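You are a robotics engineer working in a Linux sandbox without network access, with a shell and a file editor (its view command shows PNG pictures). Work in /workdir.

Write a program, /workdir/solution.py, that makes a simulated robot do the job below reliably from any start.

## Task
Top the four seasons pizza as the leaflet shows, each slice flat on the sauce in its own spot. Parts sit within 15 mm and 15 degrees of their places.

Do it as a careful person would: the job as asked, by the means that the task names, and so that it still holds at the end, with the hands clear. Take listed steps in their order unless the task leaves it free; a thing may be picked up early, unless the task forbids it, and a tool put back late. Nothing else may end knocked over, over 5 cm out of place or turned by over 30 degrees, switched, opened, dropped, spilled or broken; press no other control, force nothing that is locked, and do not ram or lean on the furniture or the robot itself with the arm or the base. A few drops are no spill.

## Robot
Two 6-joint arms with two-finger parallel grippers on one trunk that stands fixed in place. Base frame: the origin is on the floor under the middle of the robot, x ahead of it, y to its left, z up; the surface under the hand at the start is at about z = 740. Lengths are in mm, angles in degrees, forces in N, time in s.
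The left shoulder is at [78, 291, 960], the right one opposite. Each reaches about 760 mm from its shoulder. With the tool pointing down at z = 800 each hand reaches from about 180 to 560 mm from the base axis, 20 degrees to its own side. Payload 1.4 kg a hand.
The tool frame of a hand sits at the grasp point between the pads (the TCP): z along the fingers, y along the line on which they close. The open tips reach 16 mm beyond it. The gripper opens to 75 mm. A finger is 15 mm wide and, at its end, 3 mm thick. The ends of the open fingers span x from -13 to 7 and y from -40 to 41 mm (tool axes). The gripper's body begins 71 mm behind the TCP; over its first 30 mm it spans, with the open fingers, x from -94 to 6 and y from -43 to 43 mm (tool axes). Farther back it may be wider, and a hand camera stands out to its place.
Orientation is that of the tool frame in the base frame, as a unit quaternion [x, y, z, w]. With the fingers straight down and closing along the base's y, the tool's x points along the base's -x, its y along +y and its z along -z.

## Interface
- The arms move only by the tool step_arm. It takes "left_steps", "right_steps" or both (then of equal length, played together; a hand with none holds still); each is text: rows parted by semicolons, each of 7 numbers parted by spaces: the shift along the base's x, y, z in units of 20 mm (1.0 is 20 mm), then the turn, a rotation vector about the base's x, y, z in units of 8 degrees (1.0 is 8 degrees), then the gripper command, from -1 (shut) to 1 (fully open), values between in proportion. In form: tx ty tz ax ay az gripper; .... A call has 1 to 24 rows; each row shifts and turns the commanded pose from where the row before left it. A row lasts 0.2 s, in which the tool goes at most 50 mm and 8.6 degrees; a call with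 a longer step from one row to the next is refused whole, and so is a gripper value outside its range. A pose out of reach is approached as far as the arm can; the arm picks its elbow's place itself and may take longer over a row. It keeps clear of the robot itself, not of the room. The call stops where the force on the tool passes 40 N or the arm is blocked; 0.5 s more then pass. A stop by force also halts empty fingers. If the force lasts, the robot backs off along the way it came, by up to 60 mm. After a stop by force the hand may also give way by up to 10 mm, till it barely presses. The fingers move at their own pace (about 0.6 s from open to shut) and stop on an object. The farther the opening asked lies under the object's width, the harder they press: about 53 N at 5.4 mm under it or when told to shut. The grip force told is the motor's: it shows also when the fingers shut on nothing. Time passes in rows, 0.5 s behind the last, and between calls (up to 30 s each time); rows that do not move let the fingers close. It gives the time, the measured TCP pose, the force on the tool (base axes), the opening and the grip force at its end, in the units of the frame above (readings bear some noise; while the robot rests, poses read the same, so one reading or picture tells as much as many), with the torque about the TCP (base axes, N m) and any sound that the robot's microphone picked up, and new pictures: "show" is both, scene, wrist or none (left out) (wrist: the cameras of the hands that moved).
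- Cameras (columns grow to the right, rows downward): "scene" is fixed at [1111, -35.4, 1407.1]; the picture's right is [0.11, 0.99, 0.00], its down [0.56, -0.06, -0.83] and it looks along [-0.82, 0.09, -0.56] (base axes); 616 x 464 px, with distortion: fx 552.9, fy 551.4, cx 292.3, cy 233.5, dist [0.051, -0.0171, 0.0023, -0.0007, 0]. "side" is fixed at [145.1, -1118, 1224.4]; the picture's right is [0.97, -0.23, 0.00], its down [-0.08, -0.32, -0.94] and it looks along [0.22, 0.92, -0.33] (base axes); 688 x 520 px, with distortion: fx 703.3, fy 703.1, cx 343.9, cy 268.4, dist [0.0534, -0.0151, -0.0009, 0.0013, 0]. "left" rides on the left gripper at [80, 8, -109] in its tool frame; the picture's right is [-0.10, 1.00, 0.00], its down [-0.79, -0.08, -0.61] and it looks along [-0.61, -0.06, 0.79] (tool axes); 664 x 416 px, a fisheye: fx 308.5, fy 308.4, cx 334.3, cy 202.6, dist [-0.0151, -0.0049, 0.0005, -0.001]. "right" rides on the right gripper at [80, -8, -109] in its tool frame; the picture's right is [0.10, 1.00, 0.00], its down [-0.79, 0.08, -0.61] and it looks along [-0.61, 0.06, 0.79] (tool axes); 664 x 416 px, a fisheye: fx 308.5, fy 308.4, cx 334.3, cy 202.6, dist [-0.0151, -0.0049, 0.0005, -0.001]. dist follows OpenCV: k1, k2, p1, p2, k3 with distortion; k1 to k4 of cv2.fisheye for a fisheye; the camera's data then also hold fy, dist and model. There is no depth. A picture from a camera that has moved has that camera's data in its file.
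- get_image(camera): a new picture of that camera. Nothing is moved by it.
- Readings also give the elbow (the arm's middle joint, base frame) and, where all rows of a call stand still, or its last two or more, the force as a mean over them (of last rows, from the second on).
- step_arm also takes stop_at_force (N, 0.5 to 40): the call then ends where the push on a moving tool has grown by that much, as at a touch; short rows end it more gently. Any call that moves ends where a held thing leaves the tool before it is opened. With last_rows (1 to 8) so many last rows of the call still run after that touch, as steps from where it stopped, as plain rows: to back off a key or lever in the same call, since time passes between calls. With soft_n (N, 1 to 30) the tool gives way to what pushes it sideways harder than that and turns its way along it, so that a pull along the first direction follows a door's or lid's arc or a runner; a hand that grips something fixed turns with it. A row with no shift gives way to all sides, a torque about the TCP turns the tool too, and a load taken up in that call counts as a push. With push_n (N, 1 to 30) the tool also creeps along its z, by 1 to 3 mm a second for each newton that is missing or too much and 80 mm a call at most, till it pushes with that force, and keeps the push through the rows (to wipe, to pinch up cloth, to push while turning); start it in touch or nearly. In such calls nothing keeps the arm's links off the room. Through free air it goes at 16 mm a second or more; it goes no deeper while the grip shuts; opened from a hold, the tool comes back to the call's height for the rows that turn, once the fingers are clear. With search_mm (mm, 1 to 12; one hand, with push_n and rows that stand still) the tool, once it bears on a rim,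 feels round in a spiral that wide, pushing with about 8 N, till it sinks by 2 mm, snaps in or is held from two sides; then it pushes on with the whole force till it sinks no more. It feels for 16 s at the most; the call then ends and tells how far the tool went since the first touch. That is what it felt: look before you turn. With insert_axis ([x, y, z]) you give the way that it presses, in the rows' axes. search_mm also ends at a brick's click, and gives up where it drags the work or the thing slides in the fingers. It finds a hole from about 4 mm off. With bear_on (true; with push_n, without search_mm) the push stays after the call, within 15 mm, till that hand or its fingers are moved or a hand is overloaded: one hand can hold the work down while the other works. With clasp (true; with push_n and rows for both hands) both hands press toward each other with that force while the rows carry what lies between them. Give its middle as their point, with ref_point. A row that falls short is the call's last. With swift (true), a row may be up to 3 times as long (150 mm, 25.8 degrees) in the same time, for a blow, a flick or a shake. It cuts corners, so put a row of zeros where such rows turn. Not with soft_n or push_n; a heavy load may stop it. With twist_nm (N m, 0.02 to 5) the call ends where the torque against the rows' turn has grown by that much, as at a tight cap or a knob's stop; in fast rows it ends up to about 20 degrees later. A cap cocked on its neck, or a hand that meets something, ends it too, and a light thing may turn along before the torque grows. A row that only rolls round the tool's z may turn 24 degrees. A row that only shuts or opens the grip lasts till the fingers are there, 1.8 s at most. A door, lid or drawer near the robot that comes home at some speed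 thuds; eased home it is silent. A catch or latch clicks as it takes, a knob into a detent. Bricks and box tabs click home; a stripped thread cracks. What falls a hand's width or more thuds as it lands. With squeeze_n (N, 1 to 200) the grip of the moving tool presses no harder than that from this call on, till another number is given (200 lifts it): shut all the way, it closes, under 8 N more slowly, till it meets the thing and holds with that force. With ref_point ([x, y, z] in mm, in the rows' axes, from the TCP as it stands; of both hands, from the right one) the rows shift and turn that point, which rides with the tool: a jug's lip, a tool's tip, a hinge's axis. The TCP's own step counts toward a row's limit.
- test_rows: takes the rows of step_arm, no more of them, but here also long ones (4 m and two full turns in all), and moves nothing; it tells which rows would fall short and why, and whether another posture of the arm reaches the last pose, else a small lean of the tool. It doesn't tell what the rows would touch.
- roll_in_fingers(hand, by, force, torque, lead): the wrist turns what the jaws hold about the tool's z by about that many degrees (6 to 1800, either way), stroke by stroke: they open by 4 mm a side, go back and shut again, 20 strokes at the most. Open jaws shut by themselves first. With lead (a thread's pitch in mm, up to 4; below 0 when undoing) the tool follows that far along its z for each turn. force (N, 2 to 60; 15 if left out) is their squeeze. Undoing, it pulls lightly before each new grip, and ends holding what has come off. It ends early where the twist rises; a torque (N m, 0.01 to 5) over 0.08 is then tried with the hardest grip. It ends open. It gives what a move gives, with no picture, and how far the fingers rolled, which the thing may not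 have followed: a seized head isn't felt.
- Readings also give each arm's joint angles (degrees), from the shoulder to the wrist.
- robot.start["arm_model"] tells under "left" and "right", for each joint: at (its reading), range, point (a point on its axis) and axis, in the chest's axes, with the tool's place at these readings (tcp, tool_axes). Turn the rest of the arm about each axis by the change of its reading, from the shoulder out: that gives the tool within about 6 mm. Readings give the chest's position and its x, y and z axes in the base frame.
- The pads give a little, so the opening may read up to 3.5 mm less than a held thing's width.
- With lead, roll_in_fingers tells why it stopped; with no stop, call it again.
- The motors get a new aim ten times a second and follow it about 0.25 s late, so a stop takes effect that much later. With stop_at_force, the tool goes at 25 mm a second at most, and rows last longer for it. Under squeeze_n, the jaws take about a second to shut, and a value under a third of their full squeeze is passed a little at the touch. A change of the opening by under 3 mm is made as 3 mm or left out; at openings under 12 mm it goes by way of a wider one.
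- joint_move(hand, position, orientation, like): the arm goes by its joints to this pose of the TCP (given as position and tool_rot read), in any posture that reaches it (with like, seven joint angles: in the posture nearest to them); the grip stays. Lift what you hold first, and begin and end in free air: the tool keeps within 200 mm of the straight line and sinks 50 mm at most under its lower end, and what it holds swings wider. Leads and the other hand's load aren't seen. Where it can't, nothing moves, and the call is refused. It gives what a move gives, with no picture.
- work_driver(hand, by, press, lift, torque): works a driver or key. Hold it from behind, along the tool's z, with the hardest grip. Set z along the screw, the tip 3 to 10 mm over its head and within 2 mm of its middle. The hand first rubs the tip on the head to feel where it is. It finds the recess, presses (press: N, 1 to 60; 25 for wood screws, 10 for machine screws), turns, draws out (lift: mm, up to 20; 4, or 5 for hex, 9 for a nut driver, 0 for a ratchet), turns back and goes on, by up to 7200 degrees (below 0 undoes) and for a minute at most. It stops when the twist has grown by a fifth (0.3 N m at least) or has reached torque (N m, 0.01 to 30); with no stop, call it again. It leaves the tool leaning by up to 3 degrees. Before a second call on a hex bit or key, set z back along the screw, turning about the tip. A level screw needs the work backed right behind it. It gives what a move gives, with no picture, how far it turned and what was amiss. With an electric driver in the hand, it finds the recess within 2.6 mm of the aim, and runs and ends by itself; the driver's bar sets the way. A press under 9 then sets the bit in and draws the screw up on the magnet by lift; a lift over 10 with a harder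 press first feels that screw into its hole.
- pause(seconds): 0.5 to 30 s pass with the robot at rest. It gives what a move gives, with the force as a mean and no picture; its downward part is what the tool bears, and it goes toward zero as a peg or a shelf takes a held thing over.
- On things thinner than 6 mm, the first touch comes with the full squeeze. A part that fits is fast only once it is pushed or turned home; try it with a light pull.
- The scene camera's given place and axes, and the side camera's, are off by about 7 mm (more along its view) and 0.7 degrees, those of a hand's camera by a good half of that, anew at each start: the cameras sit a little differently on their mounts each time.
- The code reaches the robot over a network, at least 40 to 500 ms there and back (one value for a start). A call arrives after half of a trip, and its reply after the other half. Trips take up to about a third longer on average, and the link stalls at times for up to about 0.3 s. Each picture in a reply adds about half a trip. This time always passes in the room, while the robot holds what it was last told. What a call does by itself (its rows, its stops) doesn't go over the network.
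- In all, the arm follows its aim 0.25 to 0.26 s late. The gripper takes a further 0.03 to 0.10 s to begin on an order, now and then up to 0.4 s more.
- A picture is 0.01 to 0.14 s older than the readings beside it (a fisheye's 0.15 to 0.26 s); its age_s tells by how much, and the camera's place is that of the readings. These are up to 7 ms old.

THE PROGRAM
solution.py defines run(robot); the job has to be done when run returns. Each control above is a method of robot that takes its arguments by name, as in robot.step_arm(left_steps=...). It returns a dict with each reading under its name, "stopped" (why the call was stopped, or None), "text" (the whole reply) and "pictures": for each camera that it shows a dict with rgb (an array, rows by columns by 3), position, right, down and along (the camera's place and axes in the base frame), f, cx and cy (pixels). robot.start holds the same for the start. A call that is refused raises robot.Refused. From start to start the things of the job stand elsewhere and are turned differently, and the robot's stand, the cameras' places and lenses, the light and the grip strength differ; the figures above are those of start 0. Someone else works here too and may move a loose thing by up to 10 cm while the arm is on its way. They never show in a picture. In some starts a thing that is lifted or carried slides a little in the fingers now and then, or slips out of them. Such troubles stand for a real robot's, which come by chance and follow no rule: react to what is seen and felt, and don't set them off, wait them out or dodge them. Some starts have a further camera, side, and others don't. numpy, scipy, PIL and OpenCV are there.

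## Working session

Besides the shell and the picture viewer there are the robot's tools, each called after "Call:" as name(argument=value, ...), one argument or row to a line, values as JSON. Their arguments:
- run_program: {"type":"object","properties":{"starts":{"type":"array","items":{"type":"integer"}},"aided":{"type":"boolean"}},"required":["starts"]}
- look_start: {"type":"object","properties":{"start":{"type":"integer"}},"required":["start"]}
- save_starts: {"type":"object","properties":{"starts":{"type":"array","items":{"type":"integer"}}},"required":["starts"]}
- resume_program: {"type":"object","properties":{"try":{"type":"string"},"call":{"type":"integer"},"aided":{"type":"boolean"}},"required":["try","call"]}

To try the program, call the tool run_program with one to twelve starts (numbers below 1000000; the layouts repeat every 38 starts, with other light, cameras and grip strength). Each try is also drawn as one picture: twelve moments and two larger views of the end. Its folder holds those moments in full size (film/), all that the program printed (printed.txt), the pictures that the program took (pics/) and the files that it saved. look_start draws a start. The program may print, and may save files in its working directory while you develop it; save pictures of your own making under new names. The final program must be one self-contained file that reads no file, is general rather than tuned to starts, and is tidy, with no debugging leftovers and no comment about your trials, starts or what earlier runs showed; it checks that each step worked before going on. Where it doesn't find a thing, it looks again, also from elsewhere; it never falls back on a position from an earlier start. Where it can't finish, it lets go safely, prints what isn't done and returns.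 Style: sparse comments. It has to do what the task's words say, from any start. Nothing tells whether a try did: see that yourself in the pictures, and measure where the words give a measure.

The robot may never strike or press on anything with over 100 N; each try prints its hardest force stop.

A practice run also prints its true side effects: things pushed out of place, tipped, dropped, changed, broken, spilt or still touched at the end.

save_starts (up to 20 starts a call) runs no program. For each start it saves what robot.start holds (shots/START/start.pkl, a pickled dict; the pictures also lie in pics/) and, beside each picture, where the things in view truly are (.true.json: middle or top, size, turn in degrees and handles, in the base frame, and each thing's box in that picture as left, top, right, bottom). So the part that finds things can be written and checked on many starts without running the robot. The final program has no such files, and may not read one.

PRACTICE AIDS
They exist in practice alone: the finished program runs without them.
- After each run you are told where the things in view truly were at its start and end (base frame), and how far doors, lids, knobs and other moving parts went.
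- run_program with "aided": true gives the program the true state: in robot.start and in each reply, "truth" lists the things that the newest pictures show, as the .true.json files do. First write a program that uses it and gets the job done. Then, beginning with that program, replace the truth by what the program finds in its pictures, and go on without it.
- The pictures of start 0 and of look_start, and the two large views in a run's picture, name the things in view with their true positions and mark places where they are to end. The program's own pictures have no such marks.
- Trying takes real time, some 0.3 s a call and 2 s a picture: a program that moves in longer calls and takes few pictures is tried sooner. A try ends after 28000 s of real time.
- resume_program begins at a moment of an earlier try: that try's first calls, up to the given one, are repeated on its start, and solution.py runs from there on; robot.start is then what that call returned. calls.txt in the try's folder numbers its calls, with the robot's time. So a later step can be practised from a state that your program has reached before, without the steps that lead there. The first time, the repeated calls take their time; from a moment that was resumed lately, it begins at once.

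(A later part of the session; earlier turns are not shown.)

```bash
cd /workdir && ls && ls src runs && wc -l src/* && cat build.sh
```

```text
__pycache__
build.sh
pics
runs
shots
solution.py
src
start0
tmp
runs:
002_start1
004_start0
005_start0
006_start0
006_start14
006_start5
007_start0
008_start0
009_start0
010_start0
011_start0
012_start0
012_start1
012_start2

src:
a_geom.py
b_arm.py
c_view.py
d_shapes.py
e_world.py
f_hand.py
g_job.py
z_dev.py
   79 src/a_geom.py
   72 src/b_arm.py
  169 src/c_view.py
  327 src/d_shapes.py
  221 src/e_world.py
  197 src/f_hand.py
  389 src/g_job.py
   73 src/z_dev.py
 1527 total
#!/bin/sh
# ./build.sh [dev]
cd /workdir; cat src/a_geom.py src/b_arm.py src/c_view.py src/d_shapes.py src/e_world.py src/f_hand.py src/g_job.py > solution.py
[ -n "$1" ] && cat src/z_dev.py >> solution.py
[ -n "$2" ] && cat "$2" >> solution.py
python3 -m py_compile solution.py && wc -l solution.py
```

```bash
cd /workdir && cat src/a_geom.py src/b_arm.py src/c_view.py
```

```text
"""Tops the four seasons pizza as the leaflet shows.  Lengths in mm, base frame."""
import functools

import cv2
import numpy as np
from scipy.linalg import block_diag
from scipy.spatial.transform import Rotation

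UP = np.array([0.0, 0.0, 1.0])


def polar(radius, degrees):
    a = np.radians(degrees)
    return np.stack([radius * np.cos(a), radius * np.sin(a)], axis=-1)


def bearing(v):
    return np.degrees(np.arctan2(v[..., 1], v[..., 0]))


def wrap(degrees):
    return (degrees + 180.0) % 360.0 - 180.0


def turned(points, degrees):
    c, s = polar(1.0, degrees)
    return np.asarray(points) @ np.array([[c, s], [-s, c]])


def lifted(xy, z):
    xy = np.asarray(xy, float)
    return np.concatenate([xy, np.broadcast_to(z, xy.shape[:-1])[..., None]], axis=-1)


def square(half, step):
    ticks = step * np.arange(-int(half / step), int(half / step) + 1)
    return np.stack(np.meshgrid(ticks, ticks, indexing="ij"), axis=-1)


def norm(v):
    return np.linalg.norm(v, axis=-1)


def unit(v):
    return v / np.maximum(norm(v), 1e-9)[..., None]


def spin(vector):
    return cv2.Rodrigues(np.asarray(vector, float))[0]


def spin_of(matrix):
    return Rotation.from_matrix(matrix).as_rotvec()


def moved(pose, step):
    """The pose shifted by step[:3] and turned in place by step[3:] degrees."""
    return pose[0] + step[:3], spin(np.radians(step[3:])) @ pose[1]


def step_between(old, new):
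    return np.r_[new[0] - old[0], np.degrees(spin_of(new[1] @ np.linalg.inv(old[1])))]


def joined(outer, inner):
    return outer[0] + outer[1] @ inner[0], outer[1] @ inner[1]


def inverted(pose):
    return -pose[0] @ pose[1], pose[1].T


def placed(pose, points):
    return pose[0] + np.asarray(points) @ pose[1].T


def attitude(yaw, pitch):
    """Tool axes with a level closing line, heading `yaw`, fingers `pitch` ahead of straight down."""
    return spin(UP * np.radians(yaw)) @ spin([0, -np.radians(pitch), 0]) @ np.diag([-1.0, 1.0, -1.0])


class Arm:
    """Kinematics of one arm: as its motors read, and as it truly stands."""

    # Mean and spread of: joint zeros, sag, backlash, tool shift and turn, base shift and turn,
    # and what is left over in the present posture.
    ERROR_MEAN = np.r_[[0] * 6, 0, .05, .05, .04, .04, 0, -.12, 0, 0, -.02, -.06, -.05,
                       0, 0, -3, [0] * 3, 0, 0, -3, 0, -.8, 0, [0] * 6]
    ERROR_SPREAD = np.r_[.5, .6, .6, 3, 2.5, 3.5, 0, [.05] * 4, 0, [.04] * 6,
                         [1.5] * 3, [.4] * 3, 12, 6, 5, [.5] * 3, [.6] * 3, [.1] * 3]
    LINK_KG = np.array([0, 1.4, 1.0, 0.5, 0.4, 0.7])
    STICKING = np.array([0.11, 0.42, 0.36, 0.22, 0.12, 0.15])  # degrees by which joints trail their aim

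    def __init__(self, start, side):
        model = start["arm_model"][side]
        chest, axes = np.array(start["chest position"]), np.array(start["chest axes"])
        self.joints = [i for i, (low, high) in enumerate(model["range"]) if high > low]
        self.rest = np.radians(model["at"])[self.joints]
        self.limits = np.radians(model["range"])[self.joints]
        self.points = np.array(model["point"])[self.joints] @ axes + chest
        self.axes = unit(np.array(model["axis"])[self.joints] @ axes)
        self.tcp = np.array(model["tcp"]) @ axes + chest
        self.tool = Rotation.from_matrix((np.array(model["tool_axes"]) @ axes).T).as_matrix()
        self.foot = self.points[0]

    def forward(self, q):
        R, t, points, axes = np.eye(3), np.zeros(3), [], []
        for point, axis, angle in zip(self.points, self.axes, q - self.rest):
            points.append(R @ point + t)
            axes.append(R @ axis)
            R = R @ spin(axis * angle)
            t = points[-1] - R @ point
        return R @ self.tcp + t, R @ self.tool, np.array(points), np.array(axes)

    def slopes(self, q):
        """The tool's shift and turn for a degree of each joint."""
        t, _, points, axes = self.forward(q)
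        return np.vstack([np.radians(np.cross(axes, t - points).T), axes.T])

    def true_pose(self, q, slack, errors):
        """The tool's pose at these readings; `slack` is the way each joint last turned."""
        zeros, sag, play, at_tool, at_base, rest = errors.reshape(6, 6)
        t, R, points, axes = self.forward(q)
        middles = np.vstack([(points[:3] + points[1:4]) / 2, points[4:], t + R @ [-44, 0, -100]])
        levers = (middles[None] - points[:, None]) @ np.cross(np.eye(3), -0.00981 * UP)
        torques = np.triu(np.einsum("jki,ji->jk", levers, axes)) @ self.LINK_KG
        t, R = self.forward(q + np.radians(zeros + sag * torques + play * slack))[:2]
        lean = spin(np.radians(at_base[3:]))
        t = lean @ (t + R @ at_tool[:3] - self.foot) + self.foot + at_base[:3] + rest[:3]
        return t, spin(np.radians(rest[3:])) @ lean @ R @ spin(np.radians(at_tool[3:]))

    def inverse(self, goal, slack, errors, margin):
        """Readings that truly give a pose, with the elbow bent and off the limits, or None."""
        low, high = self.limits.T + np.radians([[margin], [-margin]])
        low[2] = np.radians(24 + margin)
        heading = bearing(goal[0] - self.foot)
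        roll = wrap(bearing(goal[1][:, 1]) - 90 - heading)
        q = np.radians([heading * self.axes[0, 2], 40, 70, 50, 90, roll * self.axes[5, 2]])
        nearest, weights = np.inf, np.repeat([1, 3.5], 3)
        for count in range(25):
            q = np.clip(q, low, high)
            miss = step_between(self.true_pose(q, slack, errors), goal) * weights
            if norm(miss) < 0.3:
                return q
            if count > 4 and norm(miss) > 0.9 * nearest:
                return None
            nearest = norm(miss)
            J = np.degrees(self.slopes(q)) * weights[:, None]
            step = np.linalg.solve(J.T @ J + 25 * np.eye(6), J.T @ miss)
            q = q + step * min(1.0, 0.5 / abs(step).max())
        return None


# A finger's corners in tool axes, y counted outward from its pad.
NEAR_TIP, FAR_TIP = np.array([7.4, 2.05, 13.35]), np.array([-5.3, 0.0, 16.6])
KNEE, SHOULDER = np.array([8.5, 6.2, -14.7]), np.array([8.7, 20.7, -50.0])
FAR_EDGE = np.array([-48.2, 0.0, -45.0])
PAD, CAMERA_MIDDLE = np.array([1.0, 0.0, 10.0]), np.array([87.0, 0.0, -119.0])


def eye_of(view, pose):
    return placed(inverted(pose), view.pose[0])


def tints(rgb):
    """Log colour: red over green, blue over green, and brightness."""
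    log = np.log(rgb + 6)
    return log[..., 0] - log[..., 1], log[..., 2] - log[..., 1], log.mean(-1)


class View:
    """A picture of a hand's fisheye camera, which stands at `pose`."""

    def __init__(self, picture, pose, gains=1.0):
        self.pose = pose
        self.focal = np.array([picture["f"], picture["fy"]])
        self.middle = np.array([picture["cx"], picture["cy"]])
        self.lens = np.r_[np.array(picture["dist"], float)[::-1], 1.0]
        self.rgb = (picture["rgb"] * gains).astype(np.float32)
        rows, columns = np.indices(self.rgb.shape[:2])
        inside = np.hypot(columns - self.middle[0], rows - self.middle[1]) < 1.02 * self.focal[0]
        self.free = np.pad(inside[3:-3, 3:-3], 3).astype(np.uint8)

    def project(self, points):
        c = (points - self.pose[0]) @ self.pose[1]
        across = np.maximum(norm(c[..., :2]), 1e-9)
        angle = np.minimum(np.arctan2(across, c[..., 2]), 1.5)
        radius = angle * np.polyval(self.lens, angle ** 2)
        return c[..., :2] * (radius / across)[..., None] * self.focal + self.middle

    def sample(self, pixels, image=None):
        image = self.rgb if image is None else image
        grid = np.asarray(pixels, np.float32)
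        shape = grid.shape[:-1]
        values = cv2.remap(image, grid.reshape(-1, shape[-1], 2), None, cv2.INTER_LINEAR)
        return values.reshape(shape + image.shape[2:])

    def shows(self, pixels):
        return self.sample(pixels, self.free) > 0

    def cover(self, points, border=2):
        hull = cv2.convexHull(self.project(points).round().astype(np.int32))
        cv2.fillConvexPoly(self.free, hull, 0)
        cv2.polylines(self.free, [hull], True, 0, 2 * border)

    def cover_gripper(self, tool, opening):
        tip = [NEAR_TIP, NEAR_TIP * [1, 0, 1], FAR_TIP, KNEE, FAR_EDGE]
        root = [KNEE, SHOULDER, [9, 28, -62], [9, 28, -75], [-66, 0, -70], FAR_EDGE]
        for part in (tip, root):
            for side in (1, -1):
                self.cover(placed(tool, (np.array(part) + [0, opening / 2, 0]) * [1, side, 1]))
        self.free[int(self.project(placed(tool, [9, 0, -56]))[1]):] = 0

    def from_above(self, middle, z, half, step=1.0):
        """The level plane z round `middle`: its points, their colours, and which are in sight."""
        points = middle + square(half, step)
        pixels = self.project(lifted(points, z))
        return points, self.sample(pixels), self.shows(pixels)

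    def white_balance(self, middle, z):
        """Gains that make the commonest grey of a level plane neutral."""
        _, colours, seen = self.from_above(middle, z, 300, 6)
        tint, grey = np.stack(tints(colours[seen])[:2], axis=-1), np.zeros(2)
        for radius in (0.3, 0.2, 0.1, 0.06, 0.04):
            alike = tint[norm(tint - grey) < radius]
            grey = np.median(alike, axis=0) if len(alike) else grey
        return np.exp([-grey[0], 0, -grey[1]])

    def edges(self, points, tangents, falling, reach):
        """Where `falling` of the colours drops most steeply across an outline.

        Gives the pixels, the outward normals there, and how far each can be trusted (0 to 1).
        """
        pixels = self.project(points)
        along = unit(self.project(points + 0.1 * tangents) - pixels)
        normals = np.c_[-along[:, 1], along[:, 0]]
        offsets = np.arange(-reach - 2, reach + 2.1, 0.5)
        lines = pixels[:, None] + offsets[:, None] * normals[:, None]
        colours = (self.sample(lines + 0.7 * along[:, None]) + self.sample(lines - 0.7 * along[:, None])) / 2
        level = falling(colours)
        drop = level[:, :-4] - level[:, 4:]
        before = level[:, :5].max(1, keepdims=True) - np.c_[level[:, :1], level[:, :-5]]
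        k = (drop / (1 + np.maximum(before / 25, 0) ** 2)).argmax(1)
        i, last = np.arange(len(k)), drop.shape[1] - 2
        for _ in range(4):
            k = np.clip(k, 1, last)
            k += np.stack([drop[i, k - 1], drop[i, k], drop[i, k + 1]]).argmax(0) - 1
        peaked = (k >= 1) & (k <= last)
        k = np.clip(k, 1, last)
        a, b, c = drop[i, k - 1], drop[i, k], drop[i, k + 1]
        offset = offsets[k + 2] + 0.25 * np.clip((a - c) / np.minimum(a - 2 * b + c, -1e-6), -2, 2)
        found = pixels + offset[:, None] * normals
        return found, normals, np.clip(b / 10 - 0.3, 0, 1) * peaked * self.shows(found)


class Fit:
    """The pose at which a shape's outline best matches a picture, searched from a guess."""

    def __init__(self, view, shape, guess, spread, reaches=(7, 4, 3, 2)):
        self.pose = guess
        prior = np.diag(1 / np.square(spread))
        for reach in reaches:
            local, found, normals, trust = shape.match(view, self.pose, reach)

            def misses(pose):
                return ((view.project(placed(pose, local)) - found) * normals).sum(1)

            miss = misses(self.pose)
            J = np.array([misses(moved(self.pose, d)) - miss for d in 0.01 * np.eye(6)]).T * 100
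            step, away = np.zeros(6), step_between(guess, self.pose)
            for scale in np.geomspace(reach, reach / 4, 5):
                weight = trust / (1 + ((miss + J @ step) / scale) ** 2) / shape.blur ** 2
                self.information = J.T * weight @ J
                step = -np.linalg.solve(self.information + prior, J.T @ (weight * miss) + prior @ away)
            self.pose = moved(self.pose, step)
        miss = miss + J @ step
        self.pull = J.T @ (weight * miss)
        in_sight = view.shows(view.project(placed(self.pose, local)))
        self.sight = in_sight.mean()
        self.support = ((abs(miss) < 1) * np.minimum(2 * trust, 1)).sum() / max(in_sight.sum(), 1)


class Outlined:
    """A shape known by `points` on its outline, their `tangents`, and what is `falling` across it."""

    blur = 0.5

    def outline(self, eye):
        return self.points, self.tangents

    def match(self, view, pose, reach):
        points, tangents = self.outline(eye_of(view, pose))
        return points, *view.edges(placed(pose, points), tangents @ pose[1].T, self.falling(view, pose), reach)


class Fingers(Outlined):
    def __init__(self, opening):
        pad_tip = NEAR_TIP * [1, 0, 1]
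        runs = [(pad_tip, NEAR_TIP, .4, .6, 3), (NEAR_TIP, KNEE, .08, .92, 12),
                (KNEE, SHOULDER, .08, .85, 10), (FAR_TIP, pad_tip, .3, .7, 3),
                (FAR_EDGE, FAR_TIP, .3, .95, 12)]
        points = np.vstack([a + np.linspace(low, high, n)[:, None] * (b - a) for a, b, low, high, n in runs])
        tangents = np.vstack([[unit(a - b)] * n for a, b, _, _, n in runs])
        points[:, 1] += opening / 2
        self.points = np.vstack([points, points * [1, -1, 1]])
        self.tangents = np.vstack([tangents, tangents * [-1, 1, -1]])

    def falling(self, view, pose):
        return lambda colours: -colours.mean(-1)

    def locate(self, view):
        """Their pose in a view whose camera stands at its nominal place in tool axes."""
        pixels = view.project(self.points)
        along = unit(view.project(self.points + 0.1 * self.tangents) - pixels)
        out = 4 * np.c_[-along[:, 1], along[:, 0]]
        shifts = np.mgrid[-16:17:1.5, -16:17:1.5, -8:9:8].reshape(3, -1).T @ view.pose[1].T
        pixels = view.project(self.points + shifts[:, None])
        contrast = tints(view.sample(pixels + out))[2] - tints(view.sample(pixels - out))[2]
        shift = shifts[np.clip(contrast, -0.3, 0.4).sum(1).argmax()]
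        return Fit(view, self, (shift, np.eye(3)), [6, 6, 6, .3, .3, .3], (8, 5, 3, 2, 2))
```

```bash
cd /workdir && cat src/d_shapes.py src/e_world.py
```

```text
TABLE, TRAY, BOARD_TOP, SAUCE = 740.0, 744.0, 753.0, 761.0
SINK = 1.0  # of a slice into the sauce
CLEAR = 792.0  # fingertips at this height carry a slice over the crust and the toppings
LOOSE = (8, 8, 8, 5, 5, 15)  # how far a fit may stray from its guess: shift and turn
WORK_AREA = np.array([[165, -520], [780, 640]])
TRUNK_EDGE = np.array([150.0, 840.0])  # x and z


def ring_kernel(inner, outer, step):
    radii = norm(square(outer, step))
    kernel = ((radii >= inner) & (radii <= outer)).astype(np.float32)
    return kernel / kernel.sum()


def filtered(image, kernel):
    return cv2.filter2D(image.astype(np.float32), -1, kernel, borderType=cv2.BORDER_CONSTANT)


def peaks(score, least):
    """Rows and columns of the local maxima, the highest first."""
    score = score.astype(np.float32)
    rows, columns = np.nonzero((score > least) & (score == cv2.dilate(score, np.ones((13, 13)))))
    order = np.argsort(-score[rows, columns])
    return rows[order], columns[order]


def mean_over(image, seen, kernel):
    """The kernel's mean of the pixels in sight, and their share."""
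    share = filtered(seen, kernel)
    return filtered(image * seen[..., None], kernel) / np.maximum(share, 1e-3)[..., None], share


class Disc(Outlined):
    """A round thing known by its size and tint. Its frame sits in the middle of its face."""

    turns = (0,)
    within, beyond = 0.85, 1.5
    least_sight, least_support = 0.5, 0.65
    turn_doubt, sight_range, rise = (2.0, 2.0, 100.0), 450, 0
    channels = np.eye(3, dtype=np.float32)

    def __init__(self, name, radius, face, height, red, blue):
        self.name, self.radius, self.face, self.height = name, radius, face, height
        self.red, self.blue = red, blue
        self.core, self.halo = face - 2, radius + 4
        angles = np.arange(0, 360, 7.5)
        self.footprint = polar(radius, np.arange(0, 360, 5))
        self.points, self.tangents = lifted(polar(face, angles), 0), lifted(polar(1, angles + 90), 0)

    def distance(self, xy):
        return norm(xy) - self.radius

    def colour(self, view, pose, scale):
        """The usual colour along the outline, drawn at this scale."""
        pixels = view.project(placed(pose, self.outline(eye_of(view, pose))[0] * [scale, scale, 1]))
        colours = view.sample(pixels)[view.shows(pixels)]
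        return np.median(colours, axis=0) if len(colours) else np.zeros(3)

    def falling(self, view, pose):
        face = self.colour(view, pose, self.within)
        return lambda colours: -norm(colours - face)

    def tinted(self, face):
        red, blue, _ = tints(face)
        return (red > self.red[0]) & (red < self.red[1]) & (blue > self.blue[0]) & (blue < self.blue[1])

    def contrast(self, log_face, log_ground):
        return norm((log_face - log_ground) @ self.channels)

    def looks_right(self, view, pose):
        face, ground = (self.colour(view, pose, scale) for scale in (self.within, self.beyond))
        return self.tinted(face) and self.contrast(np.log(face + 6), np.log(ground + 6)) > 0.1

    def patches(self, view, middle, z, span):
        """Places near `middle` with an even patch of this size and tint, the clearest first."""
        step = max(1.5, self.face / 25)
        points, colours, seen = view.from_above(middle, z, span + self.halo, step)
        log = np.log(colours + 6)
        squares = norm(log @ self.channels) ** 2
        means, share = mean_over(np.dstack([log, squares]), seen, ring_kernel(0, self.core, step))
        face = means[..., :3]
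        mottle = np.sqrt(abs(means[..., 3] - norm(face @ self.channels) ** 2))
        smooth, known = mean_over(log, seen, ring_kernel(0, 1.5 * step, step))
        near = (norm(points - middle) < span) & (norm(points - view.pose[0][:2]) < 1.6 * (view.pose[0][2] - z))
        i, j = np.nonzero(self.tinted(np.exp(face) - 6) & (share > 0.5) & near)
        di, dj = polar(self.halo / step, np.arange(0, 360, 30)[:, None]).round().astype(int).transpose(2, 0, 1)
        around = np.clip(i + di, 0, len(log) - 1), np.clip(j + dj, 0, len(log) - 1)
        known = known[around] > 0.9
        contrast = np.sort(np.where(known, self.contrast(face[i, j], smooth[around]), 0.25), axis=0)
        score = np.zeros(seen.shape, np.float32)
        score[i, j] = (contrast[1:6].mean(0) - 0.5 * mottle[i, j]) * (known.sum(0) > 5)
        return points[peaks(score, 0.04)]

    def align(self, view, pose, span=10):
        """The shift and turn of a rough pose that give the most contrast along the outline."""
        falling = self.falling(view, pose)
        shifts = lifted(square(span, 2).reshape(-1, 2), 0)
        choices = []
        for turn in self.turns:
            trial = moved(pose, np.r_[0, 0, 0, turn * UP])
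            points, tangents = self.outline(eye_of(view, trial))
            inner, outer = (view.project(placed(trial, points + side * np.cross(tangents, UP)) + shifts[:, None])
                            for side in (-2, 2))
            drop = np.clip(falling(view.sample(inner)) - falling(view.sample(outer)), -40, 40)
            score = (drop * view.shows(inner) * view.shows(outer)).sum(1)
            choices.append((score.max(), (trial[0] + shifts[score.argmax()], trial[1])))
        return max(choices, key=lambda choice: choice[0])[1]

    def measure(self, view, guess, spread=LOOSE, reaches=(7, 4, 3, 2)):
        """The fit from a close guess, or None if the picture doesn't bear it out."""
        fit = Fit(view, self, guess, spread, reaches)
        good = fit.sight > self.least_sight and fit.support > self.least_support
        return fit if good and self.looks_right(view, fit.pose) else None

    def bias(self, view, pose):
        """Covariance of the errors that all points of an outline share."""
        ray = pose[0] - view.pose[0]
        pixel = self.blur * norm(ray) / view.focal[0]
        shift = (0.6 * pixel) ** 2 * (np.eye(3) + np.outer(ray, ray) / self.face ** 2)
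        return block_diag(shift, np.diag(np.square(self.turn_doubt)))

    def search(self, view, middle, z, span, tries=4):
        for place in self.patches(view, middle, z, span)[:tries]:
            fit = self.measure(view, self.align(view, (lifted(place, z), np.eye(3))))
            if fit:
                yield fit


class Pale(Disc):
    def contrast(self, log_face, log_ground):
        return (log_face - log_ground)[..., :2].mean(-1)


class Seeds:
    """The five seed chambers in a tomato's face."""

    blur = 0.4
    YELLOW = np.array([-0.2, 1.0, -0.8], np.float32)
    CHAMBER, TURNS = np.array([10.15, 0]), np.arange(0, 360, 72)

    def __init__(self):
        seeds = [-0.5, 2.4], [-0.5, -2.4], [1.8, 0]
        self.template = np.float32(sum(np.exp(-norm(square(5.5, 0.25) - seed) ** 2 / 2.5) for seed in seeds))
        self.grids = lifted([turned(self.CHAMBER + square(9, 0.25), turn) for turn in self.TURNS], 0)
        self.points = lifted(polar(self.CHAMBER[0], np.repeat(self.TURNS, 2)), 0)

    def match(self, view, pose, reach):
        found, scores = [], []
        for pixels in view.project(placed(pose, self.grids)):
            score = cv2.matchTemplate(view.sample(pixels) @ self.YELLOW, self.template, cv2.TM_CCOEFF_NORMED)
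            row, column = np.add(np.unravel_index(score.argmax(), score.shape), len(self.template) // 2)
            found += [pixels[row, column]] * 2
            scores += [score.max()] * 2
        trust = np.clip((np.array(scores) - 0.4) / 0.3, 0, 1) * view.shows(found)
        return self.points, np.array(found), np.tile(np.eye(2), (5, 1)), trust

    def rosettes(self, view, middle, z, span):
        """Places and turns at which a ring shows five even beats of yellow."""
        points, colours, seen = view.from_above(middle, z, span + 25)
        fine, coarse = (mean_over(colours, seen, ring_kernel(0, radius, 1))[0] for radius in (3, 7))
        beats, ring = (fine - coarse) @ self.YELLOW * seen, ring_kernel(8, 13, 1)
        phases = polar(1, 5 * bearing(square(13, 1)))
        wave = np.dstack([filtered(beats, ring * phases[..., k]) for k in (0, 1)])
        score = norm(wave) * np.sqrt(2 / (filtered(beats ** 2, ring) + 1))
        best = peaks(score * (norm(points - middle) < span), 0.5)
        return zip(points[best], bearing(wave[best]) / 5)


class Tomato(Disc):
    """Its outline is lost against the sauce, where only its seeds tell."""

    SEEDS = Seeds()

    def looks_right(self, view, pose):
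        face, ground = (tints(self.colour(view, pose, scale))[0] for scale in (self.within, self.beyond))
        return super().looks_right(view, pose) and ground < min(0.35, face - 0.15)

    def by_seeds(self, view, pose, span, spread, tries):
        for place, turn in list(self.SEEDS.rosettes(view, pose[0][:2], pose[0][2], span))[:tries]:
            turn = wrap(5 * (turn - bearing(pose[1][:, 0]))) / 5
            guess = lifted(place, pose[0][2]), pose[1] @ spin(UP * np.radians(turn))
            fit = Fit(view, self.SEEDS, guess, spread, (4, 3, 3))
            if fit.sight > self.least_sight and fit.support > 0.75 and self.tinted(self.colour(view, fit.pose, 0.85)):
                yield fit

    def measure(self, view, guess, spread=LOOSE):
        return next(self.by_seeds(view, guess, 8, spread, 1), None) or super().measure(view, guess, spread)

    def search(self, view, middle, z, span, tries=4):
        yield from self.by_seeds(view, (lifted(middle, z), np.eye(3)), min(span, 250), LOOSE, tries)
        yield from super().search(view, middle, z, span, tries)


class Olive(Disc):
    """Dark all over, so its outline takes in the near side down to the foot."""

    blur = 0.9
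    beyond, least_support = 1.7, 0.55

    def outline(self, eye):
        facing = np.cross(self.tangents, UP) @ eye > 0
        return self.points - np.where(facing, self.height - 2, 1.5)[:, None] * UP, self.tangents

    def falling(self, view, pose):
        ground = self.colour(view, pose, self.beyond)
        return lambda colours: np.maximum(ground - colours, 0).max(-1)

    def contrast(self, log_face, log_ground):
        return (log_ground - log_face).max(-1) - 0.2

    def looks_right(self, view, pose):
        rings = polar(np.array([[1.2], [2.4], [6.0]]), np.arange(0, 360, 30))
        light = tints(view.sample(view.project(placed(pose, lifted(rings, 0)))))[2]
        return super().looks_right(view, pose) and light[:2].min() < np.percentile(light[2], 25) - 0.12


class Mushroom(Disc):
    """A half round cap toward its x, on a square stem."""

    turns = range(0, 360, 15)
    within, least_support, turn_doubt = 0.3, 0.75, (2.0, 2.0, 2.0)
    channels = np.array([[1.5], [0], [-1.5]], np.float32)
    EDGE, STEM = -3.5, 13.0

    def __init__(self, *sizes):
        super().__init__(*sizes)
        self.core, self.halo = 8, 26
        stem, angles = self.STEM, np.linspace(-80, 80, 24)
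        runs = [([0, 17], [0, 9]), ([-3, stem / 2], [-11, stem / 2]), ([-stem, 4.5], [-stem, -4.5]),
                ([-11, -stem / 2], [-3, -stem / 2]), ([0, -9], [0, -17])]
        points = np.vstack([polar(self.face, angles)] + [np.linspace(a, b, 5) for a, b in runs])
        tangents = np.vstack([polar(1, angles + 90)] + [[unit(np.subtract(b, a))] * 5 for a, b in runs])
        self.points, self.tangents = lifted(points + [self.EDGE, 0], 0), lifted(tangents, 0)
        corners = [[-stem, stem / 2], [-stem, -stem / 2]]
        self.footprint = np.vstack([polar(self.radius, np.arange(-90, 91, 5)), corners]) + [self.EDGE, 0]

    def distance(self, xy):
        xy = xy - [self.EDGE, 0]
        cap = np.maximum(norm(xy) - self.radius, -xy[..., 0])
        return np.minimum(cap, abs(xy + [self.STEM / 2, 0]).max(-1) - self.STEM / 2)


class Base(Disc):
    """The pizza base, seen by the foot of its crust, whose waves tell how it is turned."""

    least_sight, least_support = 0.25, 0.5
    within, beyond = 0.97, 1.1
    turn_doubt, sight_range, rise = (0.3, 0.3, 0.3), 480, 9

    def __init__(self, *sizes):
        super().__init__(*sizes)
        self.halo, angles = 115, np.arange(0, 360, 3.0)
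        self.points = lifted(polar(self.face + self.waves(angles), angles), 0)
        self.tangents = unit(np.roll(self.points, -1, 0) - np.roll(self.points, 1, 0))

    @staticmethod
    def waves(degrees):
        a = np.radians(degrees)
        return 0.65 * np.cos(5 * a) - 0.25 * np.cos(11 * a) + 0.42 * np.sin(11 * a)

    def distance(self, xy):
        return abs(norm(xy) - 116) - 9.5

    def outline(self, eye):
        bare = np.cross(self.tangents, UP) @ eye - self.face < 0.35 * eye[2]
        bare[::20] |= ~bare.any()
        return self.points[bare], self.tangents[bare]

    def falling(self, view, pose):
        return lambda colours: colours @ np.array([0.7, -1.5, 0.5])

    def align(self, view, pose, span=10):
        pose = Fit(view, self, super().align(view, pose, span), [15, 15, 20, 5, 5, 0.1], (14, 9, 6, 4)).pose
        points, tangents = self.outline(eye_of(view, pose))
        angles = bearing(points)
        circle = [placed(pose, lifted(polar(self.face + more, angles), 0)) for more in (0, 1)]
        found, normals, trust = view.edges(circle[0], tangents @ pose[1].T, self.falling(view, pose), 4)
        pixels = view.project(circle[0])
        scale = ((view.project(circle[1]) - pixels) * normals).sum(1)
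        turns = np.arange(0, 360, 2.0)
        misses = ((found - pixels) * normals).sum(1) - scale * self.waves(angles - turns[:, None])
        smooth = np.c_[scale, polar(scale, angles), polar(scale, 2 * angles)] * trust[:, None]
        misses = misses * trust - misses * trust @ np.linalg.pinv(smooth).T @ smooth.T
        cost = np.log1p((misses / 0.5) ** 2).sum(1)
        return moved(pose, np.r_[0, 0, 0, turns[cost.argmin()] * UP])


class Board(Disc):
    """Mostly hidden under the base, so that only an arc of it shows."""

    blur = 1.0
    least_sight, least_support = 0.2, 0.6
    within, beyond = 0.97, 1.05

    def falling(self, view, pose):
        return lambda colours: colours[..., 0] - colours[..., 2]

    def patches(self, view, middle, z, span):
        points, colours, seen = view.from_above(middle, z, span + self.face + 15, 3.0)
        wood = np.where(self.tinted(colours), 1.0, -1.0) * seen
        inner = filtered(wood, ring_kernel(self.face - 15, self.face, 3.0))
        outer = filtered(wood, ring_kernel(self.face + 1, self.face + 15, 3.0))
        score = (inner - np.maximum(outer, -inner)) * (norm(points - middle) < span) * (inner > 0)
        return points.reshape(-1, 2)[[score.argmax()]]

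    def measure(self, view, guess):
        return super().measure(view, guess, (12, 12, 6, 1, 1, 1), (10, 6, 4, 3))


BASE = Base("base", 125, 105.6, 8, (0.4, 1.6), (-0.45, 0.15))
BOARD = Board("board", 136, 136, 13, (0.15, 0.58), (-0.9, -0.2))
MOZZARELLA = Pale("mozzarella", 23, 22.4, 13, (-0.07, 0.15), (-0.18, 0.02))
TOMATO = Tomato("tomato", 20, 19.1, 11, (0.22, 1.4), (-0.55, 0.1))
MUSHROOM = Mushroom("mushroom", 20, 18.4, 11, (-0.02, 0.26), (-0.36, -0.04))
COURGETTE = Pale("courgette", 18, 15.5, 11, (-0.22, 0.09), (-0.7, -0.11))
OLIVE = Olive("olive", 9.3, 8.8, 11, (-0.2, 0.45), (-0.25, 0.28))

# The leaflet's steps in their order, with the places it shows: distance and bearing from the
# middle of the base, 0 degrees being up in the leaflet and straight ahead of the robot.
LEAFLET = [(MOZZARELLA, [(0, 0)]),
           (TOMATO, [(47.5, 45), (83.5, 64), (83.5, 26)]),
           (MUSHROOM, [(46.2, -46.6), (82.7, -65.1), (81.9, -26.6)]),
           (COURGETTE, [(47.5, -135), (83.5, -116), (83.5, -154)]),
           (OLIVE, [(49.5, 135), (84, 112), (84, 135), (84, 158)])]
LEAFLET_UP = 90.0  # in the frame of the base's waves


class Thing:
    def __init__(self, shape, pose):
        self.shape, self.pose = shape, pose
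        self.sightings, self.misses, self.failed_yaws = [], 0, []

    def seen_in(self, view):
        return bool(self.sightings) and self.sightings[-1][0] is view

    @property
    def xy(self):
        return self.pose[0][:2]

    @property
    def yaw(self):
        return bearing(self.pose[1][:, 0])

    @property
    def floor(self):
        return self.pose[0][2] - self.shape.height

    def distance(self, xy):
        return self.shape.distance(turned(xy - self.xy, -self.yaw))

    def hull(self):
        rim = self.shape.footprint
        return placed(self.pose, np.vstack([lifted(rim, self.shape.rise), lifted(rim, -self.shape.height)]))

    def room_to_rims(self, xy, view, middle):
        """How far points are from straight edges near the thing, such as a tray's rim."""
        blind = view.free.copy()
        cv2.fillConvexPoly(blind, cv2.convexHull(view.project(self.hull() - self.pose[0] + middle)
                                                 .round().astype(np.int32)), 0)
        angles, offsets = np.arange(0, 360, 3), np.arange(self.shape.radius - 3, self.shape.radius + 25)
        grid = (polar(offsets, angles[:, None])[:, :, None]
                + polar(np.arange(-45, 46, 3), angles[:, None] + 90)[:, None])
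        ray = middle - view.pose[0]
        foot = middle - ray / ray[2] * (middle[2] - self.pose[0][2])
        pixels = view.project(lifted(foot[:2] + grid, self.floor + 5))
        light, seen = tints(view.sample(pixels))[2], view.sample(pixels, cv2.erode(blind, np.ones((7, 7)))) > 0
        seen = seen[:, 2:] & seen[:, :-2]
        steps = np.clip(light[:, 2:] - light[:, :-2], -0.2, 0.2) * seen
        rows, columns = np.nonzero(abs(steps.sum(-1)) > 0.075 * np.maximum(seen.sum(-1), 20))
        return np.min(offsets[columns + 1] - (xy - self.xy) @ polar(1, angles[rows]).T, axis=-1, initial=30)


class World:
    """One Kalman filter over both arms' errors and the poses of all things on the table."""

    def __init__(self):
        self.errors = np.tile(Arm.ERROR_MEAN, 2)
        self.doubt = np.diag(np.tile(Arm.ERROR_SPREAD, 2) ** 2)
        self.things = []

    def all_of(self, shape):
        return [thing for thing in self.things if thing.shape is shape]

    @property
    def base(self):
        return next(iter(self.all_of(BASE)), None)

    def toppings(self):
        """The slices that lie on the base."""
        base = self.base
        return [thing for thing in self.things if base and thing.shape not in (BASE, BOARD)
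                and norm(thing.xy - base.xy) < BASE.radius and thing.floor > BOARD_TOP]

    def room(self, xy, z, without=None):
        """How far points at height z are from the things that reach above them."""
        tall = [thing for thing in self.things if thing is not without and thing.pose[0][2] + thing.shape.rise > z]
        return np.min([np.full(xy.shape[:-1], 30.0)] + [thing.distance(xy) for thing in tall], axis=0)

    def slots(self, thing):
        return len(self.errors) + 6 * self.things.index(thing) + np.arange(6)

    def add(self, thing, spread):
        self.things.append(thing)
        self.doubt = block_diag(self.doubt, np.diag(np.square(spread)))

    def forget(self, thing):
        slots = self.slots(thing)
        self.doubt = np.delete(np.delete(self.doubt, slots, 0), slots, 1)
        self.things.remove(thing)

    def forget_base(self):
        for thing in self.toppings() + self.all_of(BASE):
            self.forget(thing)

    def loosen(self, thing, spread):
        self.doubt[self.slots(thing), self.slots(thing)] += np.square(spread)

    def drift(self, hand, degrees):
        """What is left of an arm's error belongs to its posture, and fades as that changes."""
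        kept, slots = 0.98 * np.exp(-degrees / 25), hand.slots[-6:]
        self.errors[slots] *= kept
        self.doubt[slots] *= kept
        self.doubt[:, slots] *= kept
        self.doubt[slots, slots] += (1 - kept ** 2) * Arm.ERROR_SPREAD[-6:] ** 2

    def sensitivity(self, hand, thing):
        """How the thing's pose, as the camera sees it, changes with the filter's state."""
        carry = np.eye(6)
        carry[:3, 3:] = np.radians(np.cross(np.eye(3), thing.pose[0] - hand.view.pose[0])).T
        H = np.zeros((6, len(self.doubt)))
        H[:, self.slots(thing)] = np.eye(6)
        H[:, hand.slots] = -carry @ hand.camera_slopes
        return H

    def absorb(self, hand, thing, fit):
        """Takes in a sighting, unless it is too far from what was expected."""
        values, axes = np.linalg.eigh(fit.information)
        axes, values = axes.T[values > 2e-3], values[values > 2e-3]
        miss = axes @ step_between(thing.pose, fit.pose) - axes @ fit.pull / values
        noise = np.diag(1 / values) + axes @ thing.shape.bias(hand.view, fit.pose) @ axes.T
        H = axes @ self.sensitivity(hand, thing)
        S = H @ self.doubt @ H.T + noise
        if miss @ np.linalg.solve(S, miss) > 22:
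            return False
        gain = np.linalg.solve(S, H @ self.doubt).T
        self.doubt -= gain @ S @ gain.T
        step = gain @ miss
        self.errors += step[:len(self.errors)]
        for other in self.things:
            other.pose = moved(other.pose, step[self.slots(other)])
        thing.sightings, thing.misses = thing.sightings[-2:] + [(hand.view, fit.pose)], 0
        hand.view.pose = joined(hand.pose(), hand.mount)
        return True

    def levels(self, shape, xy):
        """The heights at which a face may lie there, the likeliest first, with their spread and tilt."""
        if shape is BASE:
            return [(SAUCE + 0.3, 0.8, 0.7), (SAUCE, 5, 4)]
        if shape is BOARD:
            return [(BOARD_TOP, 0.5, 0.2)]
        top, base = shape.height, self.base
        if base and norm(xy - base.xy) < BASE.face:
            return [(SAUCE - SINK + top, 0.6, 0.7), (SAUCE + top + 6, 4, 12)]
        flat = (TABLE + 2 + top, 2.5, 0.7) if shape is TOMATO else (TRAY + top, 1.0, 0.7)
        return [flat, (BOARD_TOP + top, 8, 12)]

    def admit(self, hand, thing, fit):
        ray = fit.pose[0] - hand.view.pose[0]
        for z, spread, tilt in self.levels(thing.shape, fit.pose[0][:2]):
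            thing.pose = (hand.view.pose[0] + ray * (z - hand.view.pose[0][2]) / ray[2],
                          spin(UP * np.radians(bearing(fit.pose[1][:, 0]))))
            self.add(thing, [30, 30, spread, tilt, tilt, 30])
            if self.absorb(hand, thing, fit):
                return True
            self.forget(thing)
        return False

    def track(self, hand, thing):
        view, shape = hand.view, thing.shape
        outline = placed(thing.pose, shape.outline(eye_of(view, thing.pose))[0])
        sight, distance = view.shows(view.project(outline)).mean(), norm(thing.pose[0] - view.pose[0])
        if sight < shape.least_sight or distance > shape.sight_range:
            return
        H = self.sensitivity(hand, thing)[:3]
        doubt = np.sqrt(np.trace(H @ self.doubt @ H.T))
        fit = shape.measure(view, thing.pose) if doubt < 6 else None
        if not fit:
            fit = next(shape.search(view, thing.xy, thing.pose[0][2], 12 + 3 * doubt, 2), None)
            fit = fit and (shape.measure(view, (fit.pose[0], thing.pose[1])) or fit)
        if fit and self.absorb(hand, thing, fit):
            return
        if fit and shape is BASE:
            if norm(step_between(thing.pose, fit.pose)) < 6:
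                for other in self.toppings() + [thing]:
                    self.loosen(other, [3, 3, 0.3, 0.3, 0.3, 2])
            if not self.absorb(hand, thing, fit):
                self.forget_base()
        elif fit:
            self.forget(thing)
            self.admit(hand, thing, fit)
        elif sight > shape.least_sight + 0.25 and distance < 0.75 * shape.sight_range:
            thing.misses += 1
            if thing.misses > 1 or not shape.looks_right(view, thing.pose):
                self.forget_base() if shape is BASE else self.forget(thing)

    def discover(self, hand, shape, count):
        """Looks over the whole picture for things of a kind, till `count` of them are known."""
        view, base = hand.view, self.base
        ahead = view.pose[0][:2] + 160 * unit(view.pose[1][:2, 2])
        areas = [(ahead, TRAY + shape.height, 380)]
        if shape is BASE:
            areas = [(ahead, SAUCE, 300)]
        elif shape is BOARD:
            areas = [(base.xy, BOARD_TOP, 170)] if base else []
        elif base:
            areas.append((base.xy, SAUCE + shape.height, BASE.radius))
        for middle, z, span in areas:
            if len(self.all_of(shape)) >= count:
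                return
            for fit in shape.search(view, middle, z, span, count + 6):
                place = fit.pose[0]
                taken = [thing for thing in self.things if thing.shape is shape and norm(thing.xy - place[:2]) < 2 * shape.face]
                on_table = (WORK_AREA[0] < place[:2]).all() and (place[:2] < WORK_AREA[1]).all()
                plain = fit.sight > shape.least_sight + 0.2 and norm(place - view.pose[0]) < shape.sight_range
                plain &= fit.support > shape.least_support + 0.15
                if on_table and plain and not taken and len(self.all_of(shape)) < count:
                    self.admit(hand, Thing(shape, fit.pose), fit)

    def observe(self, hand):
        for thing in self.things:
            self.loosen(thing, [0.1, 0.1, 0.03, 0.02, 0.02, 0.05])
        view = hand.view
        slices = [thing for thing in self.things if thing.shape not in (BASE, BOARD)]
        for thing in self.all_of(BASE) + sorted(slices, key=lambda thing: norm(thing.pose[0] - view.pose[0])):
            if thing in self.things:
                self.track(hand, thing)
        self.discover(hand, BASE, 1)
        for shape, places in LEAFLET:
            self.discover(hand, shape, len(places) - (hand.held is not None and hand.held.shape is shape))
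        if self.base:
            free = view.free.copy()
            view.cover(self.base.hull(), 3)
            for board in self.all_of(BOARD):
                self.track(hand, board)
            self.discover(hand, BOARD, 1)
            view.free = free
```

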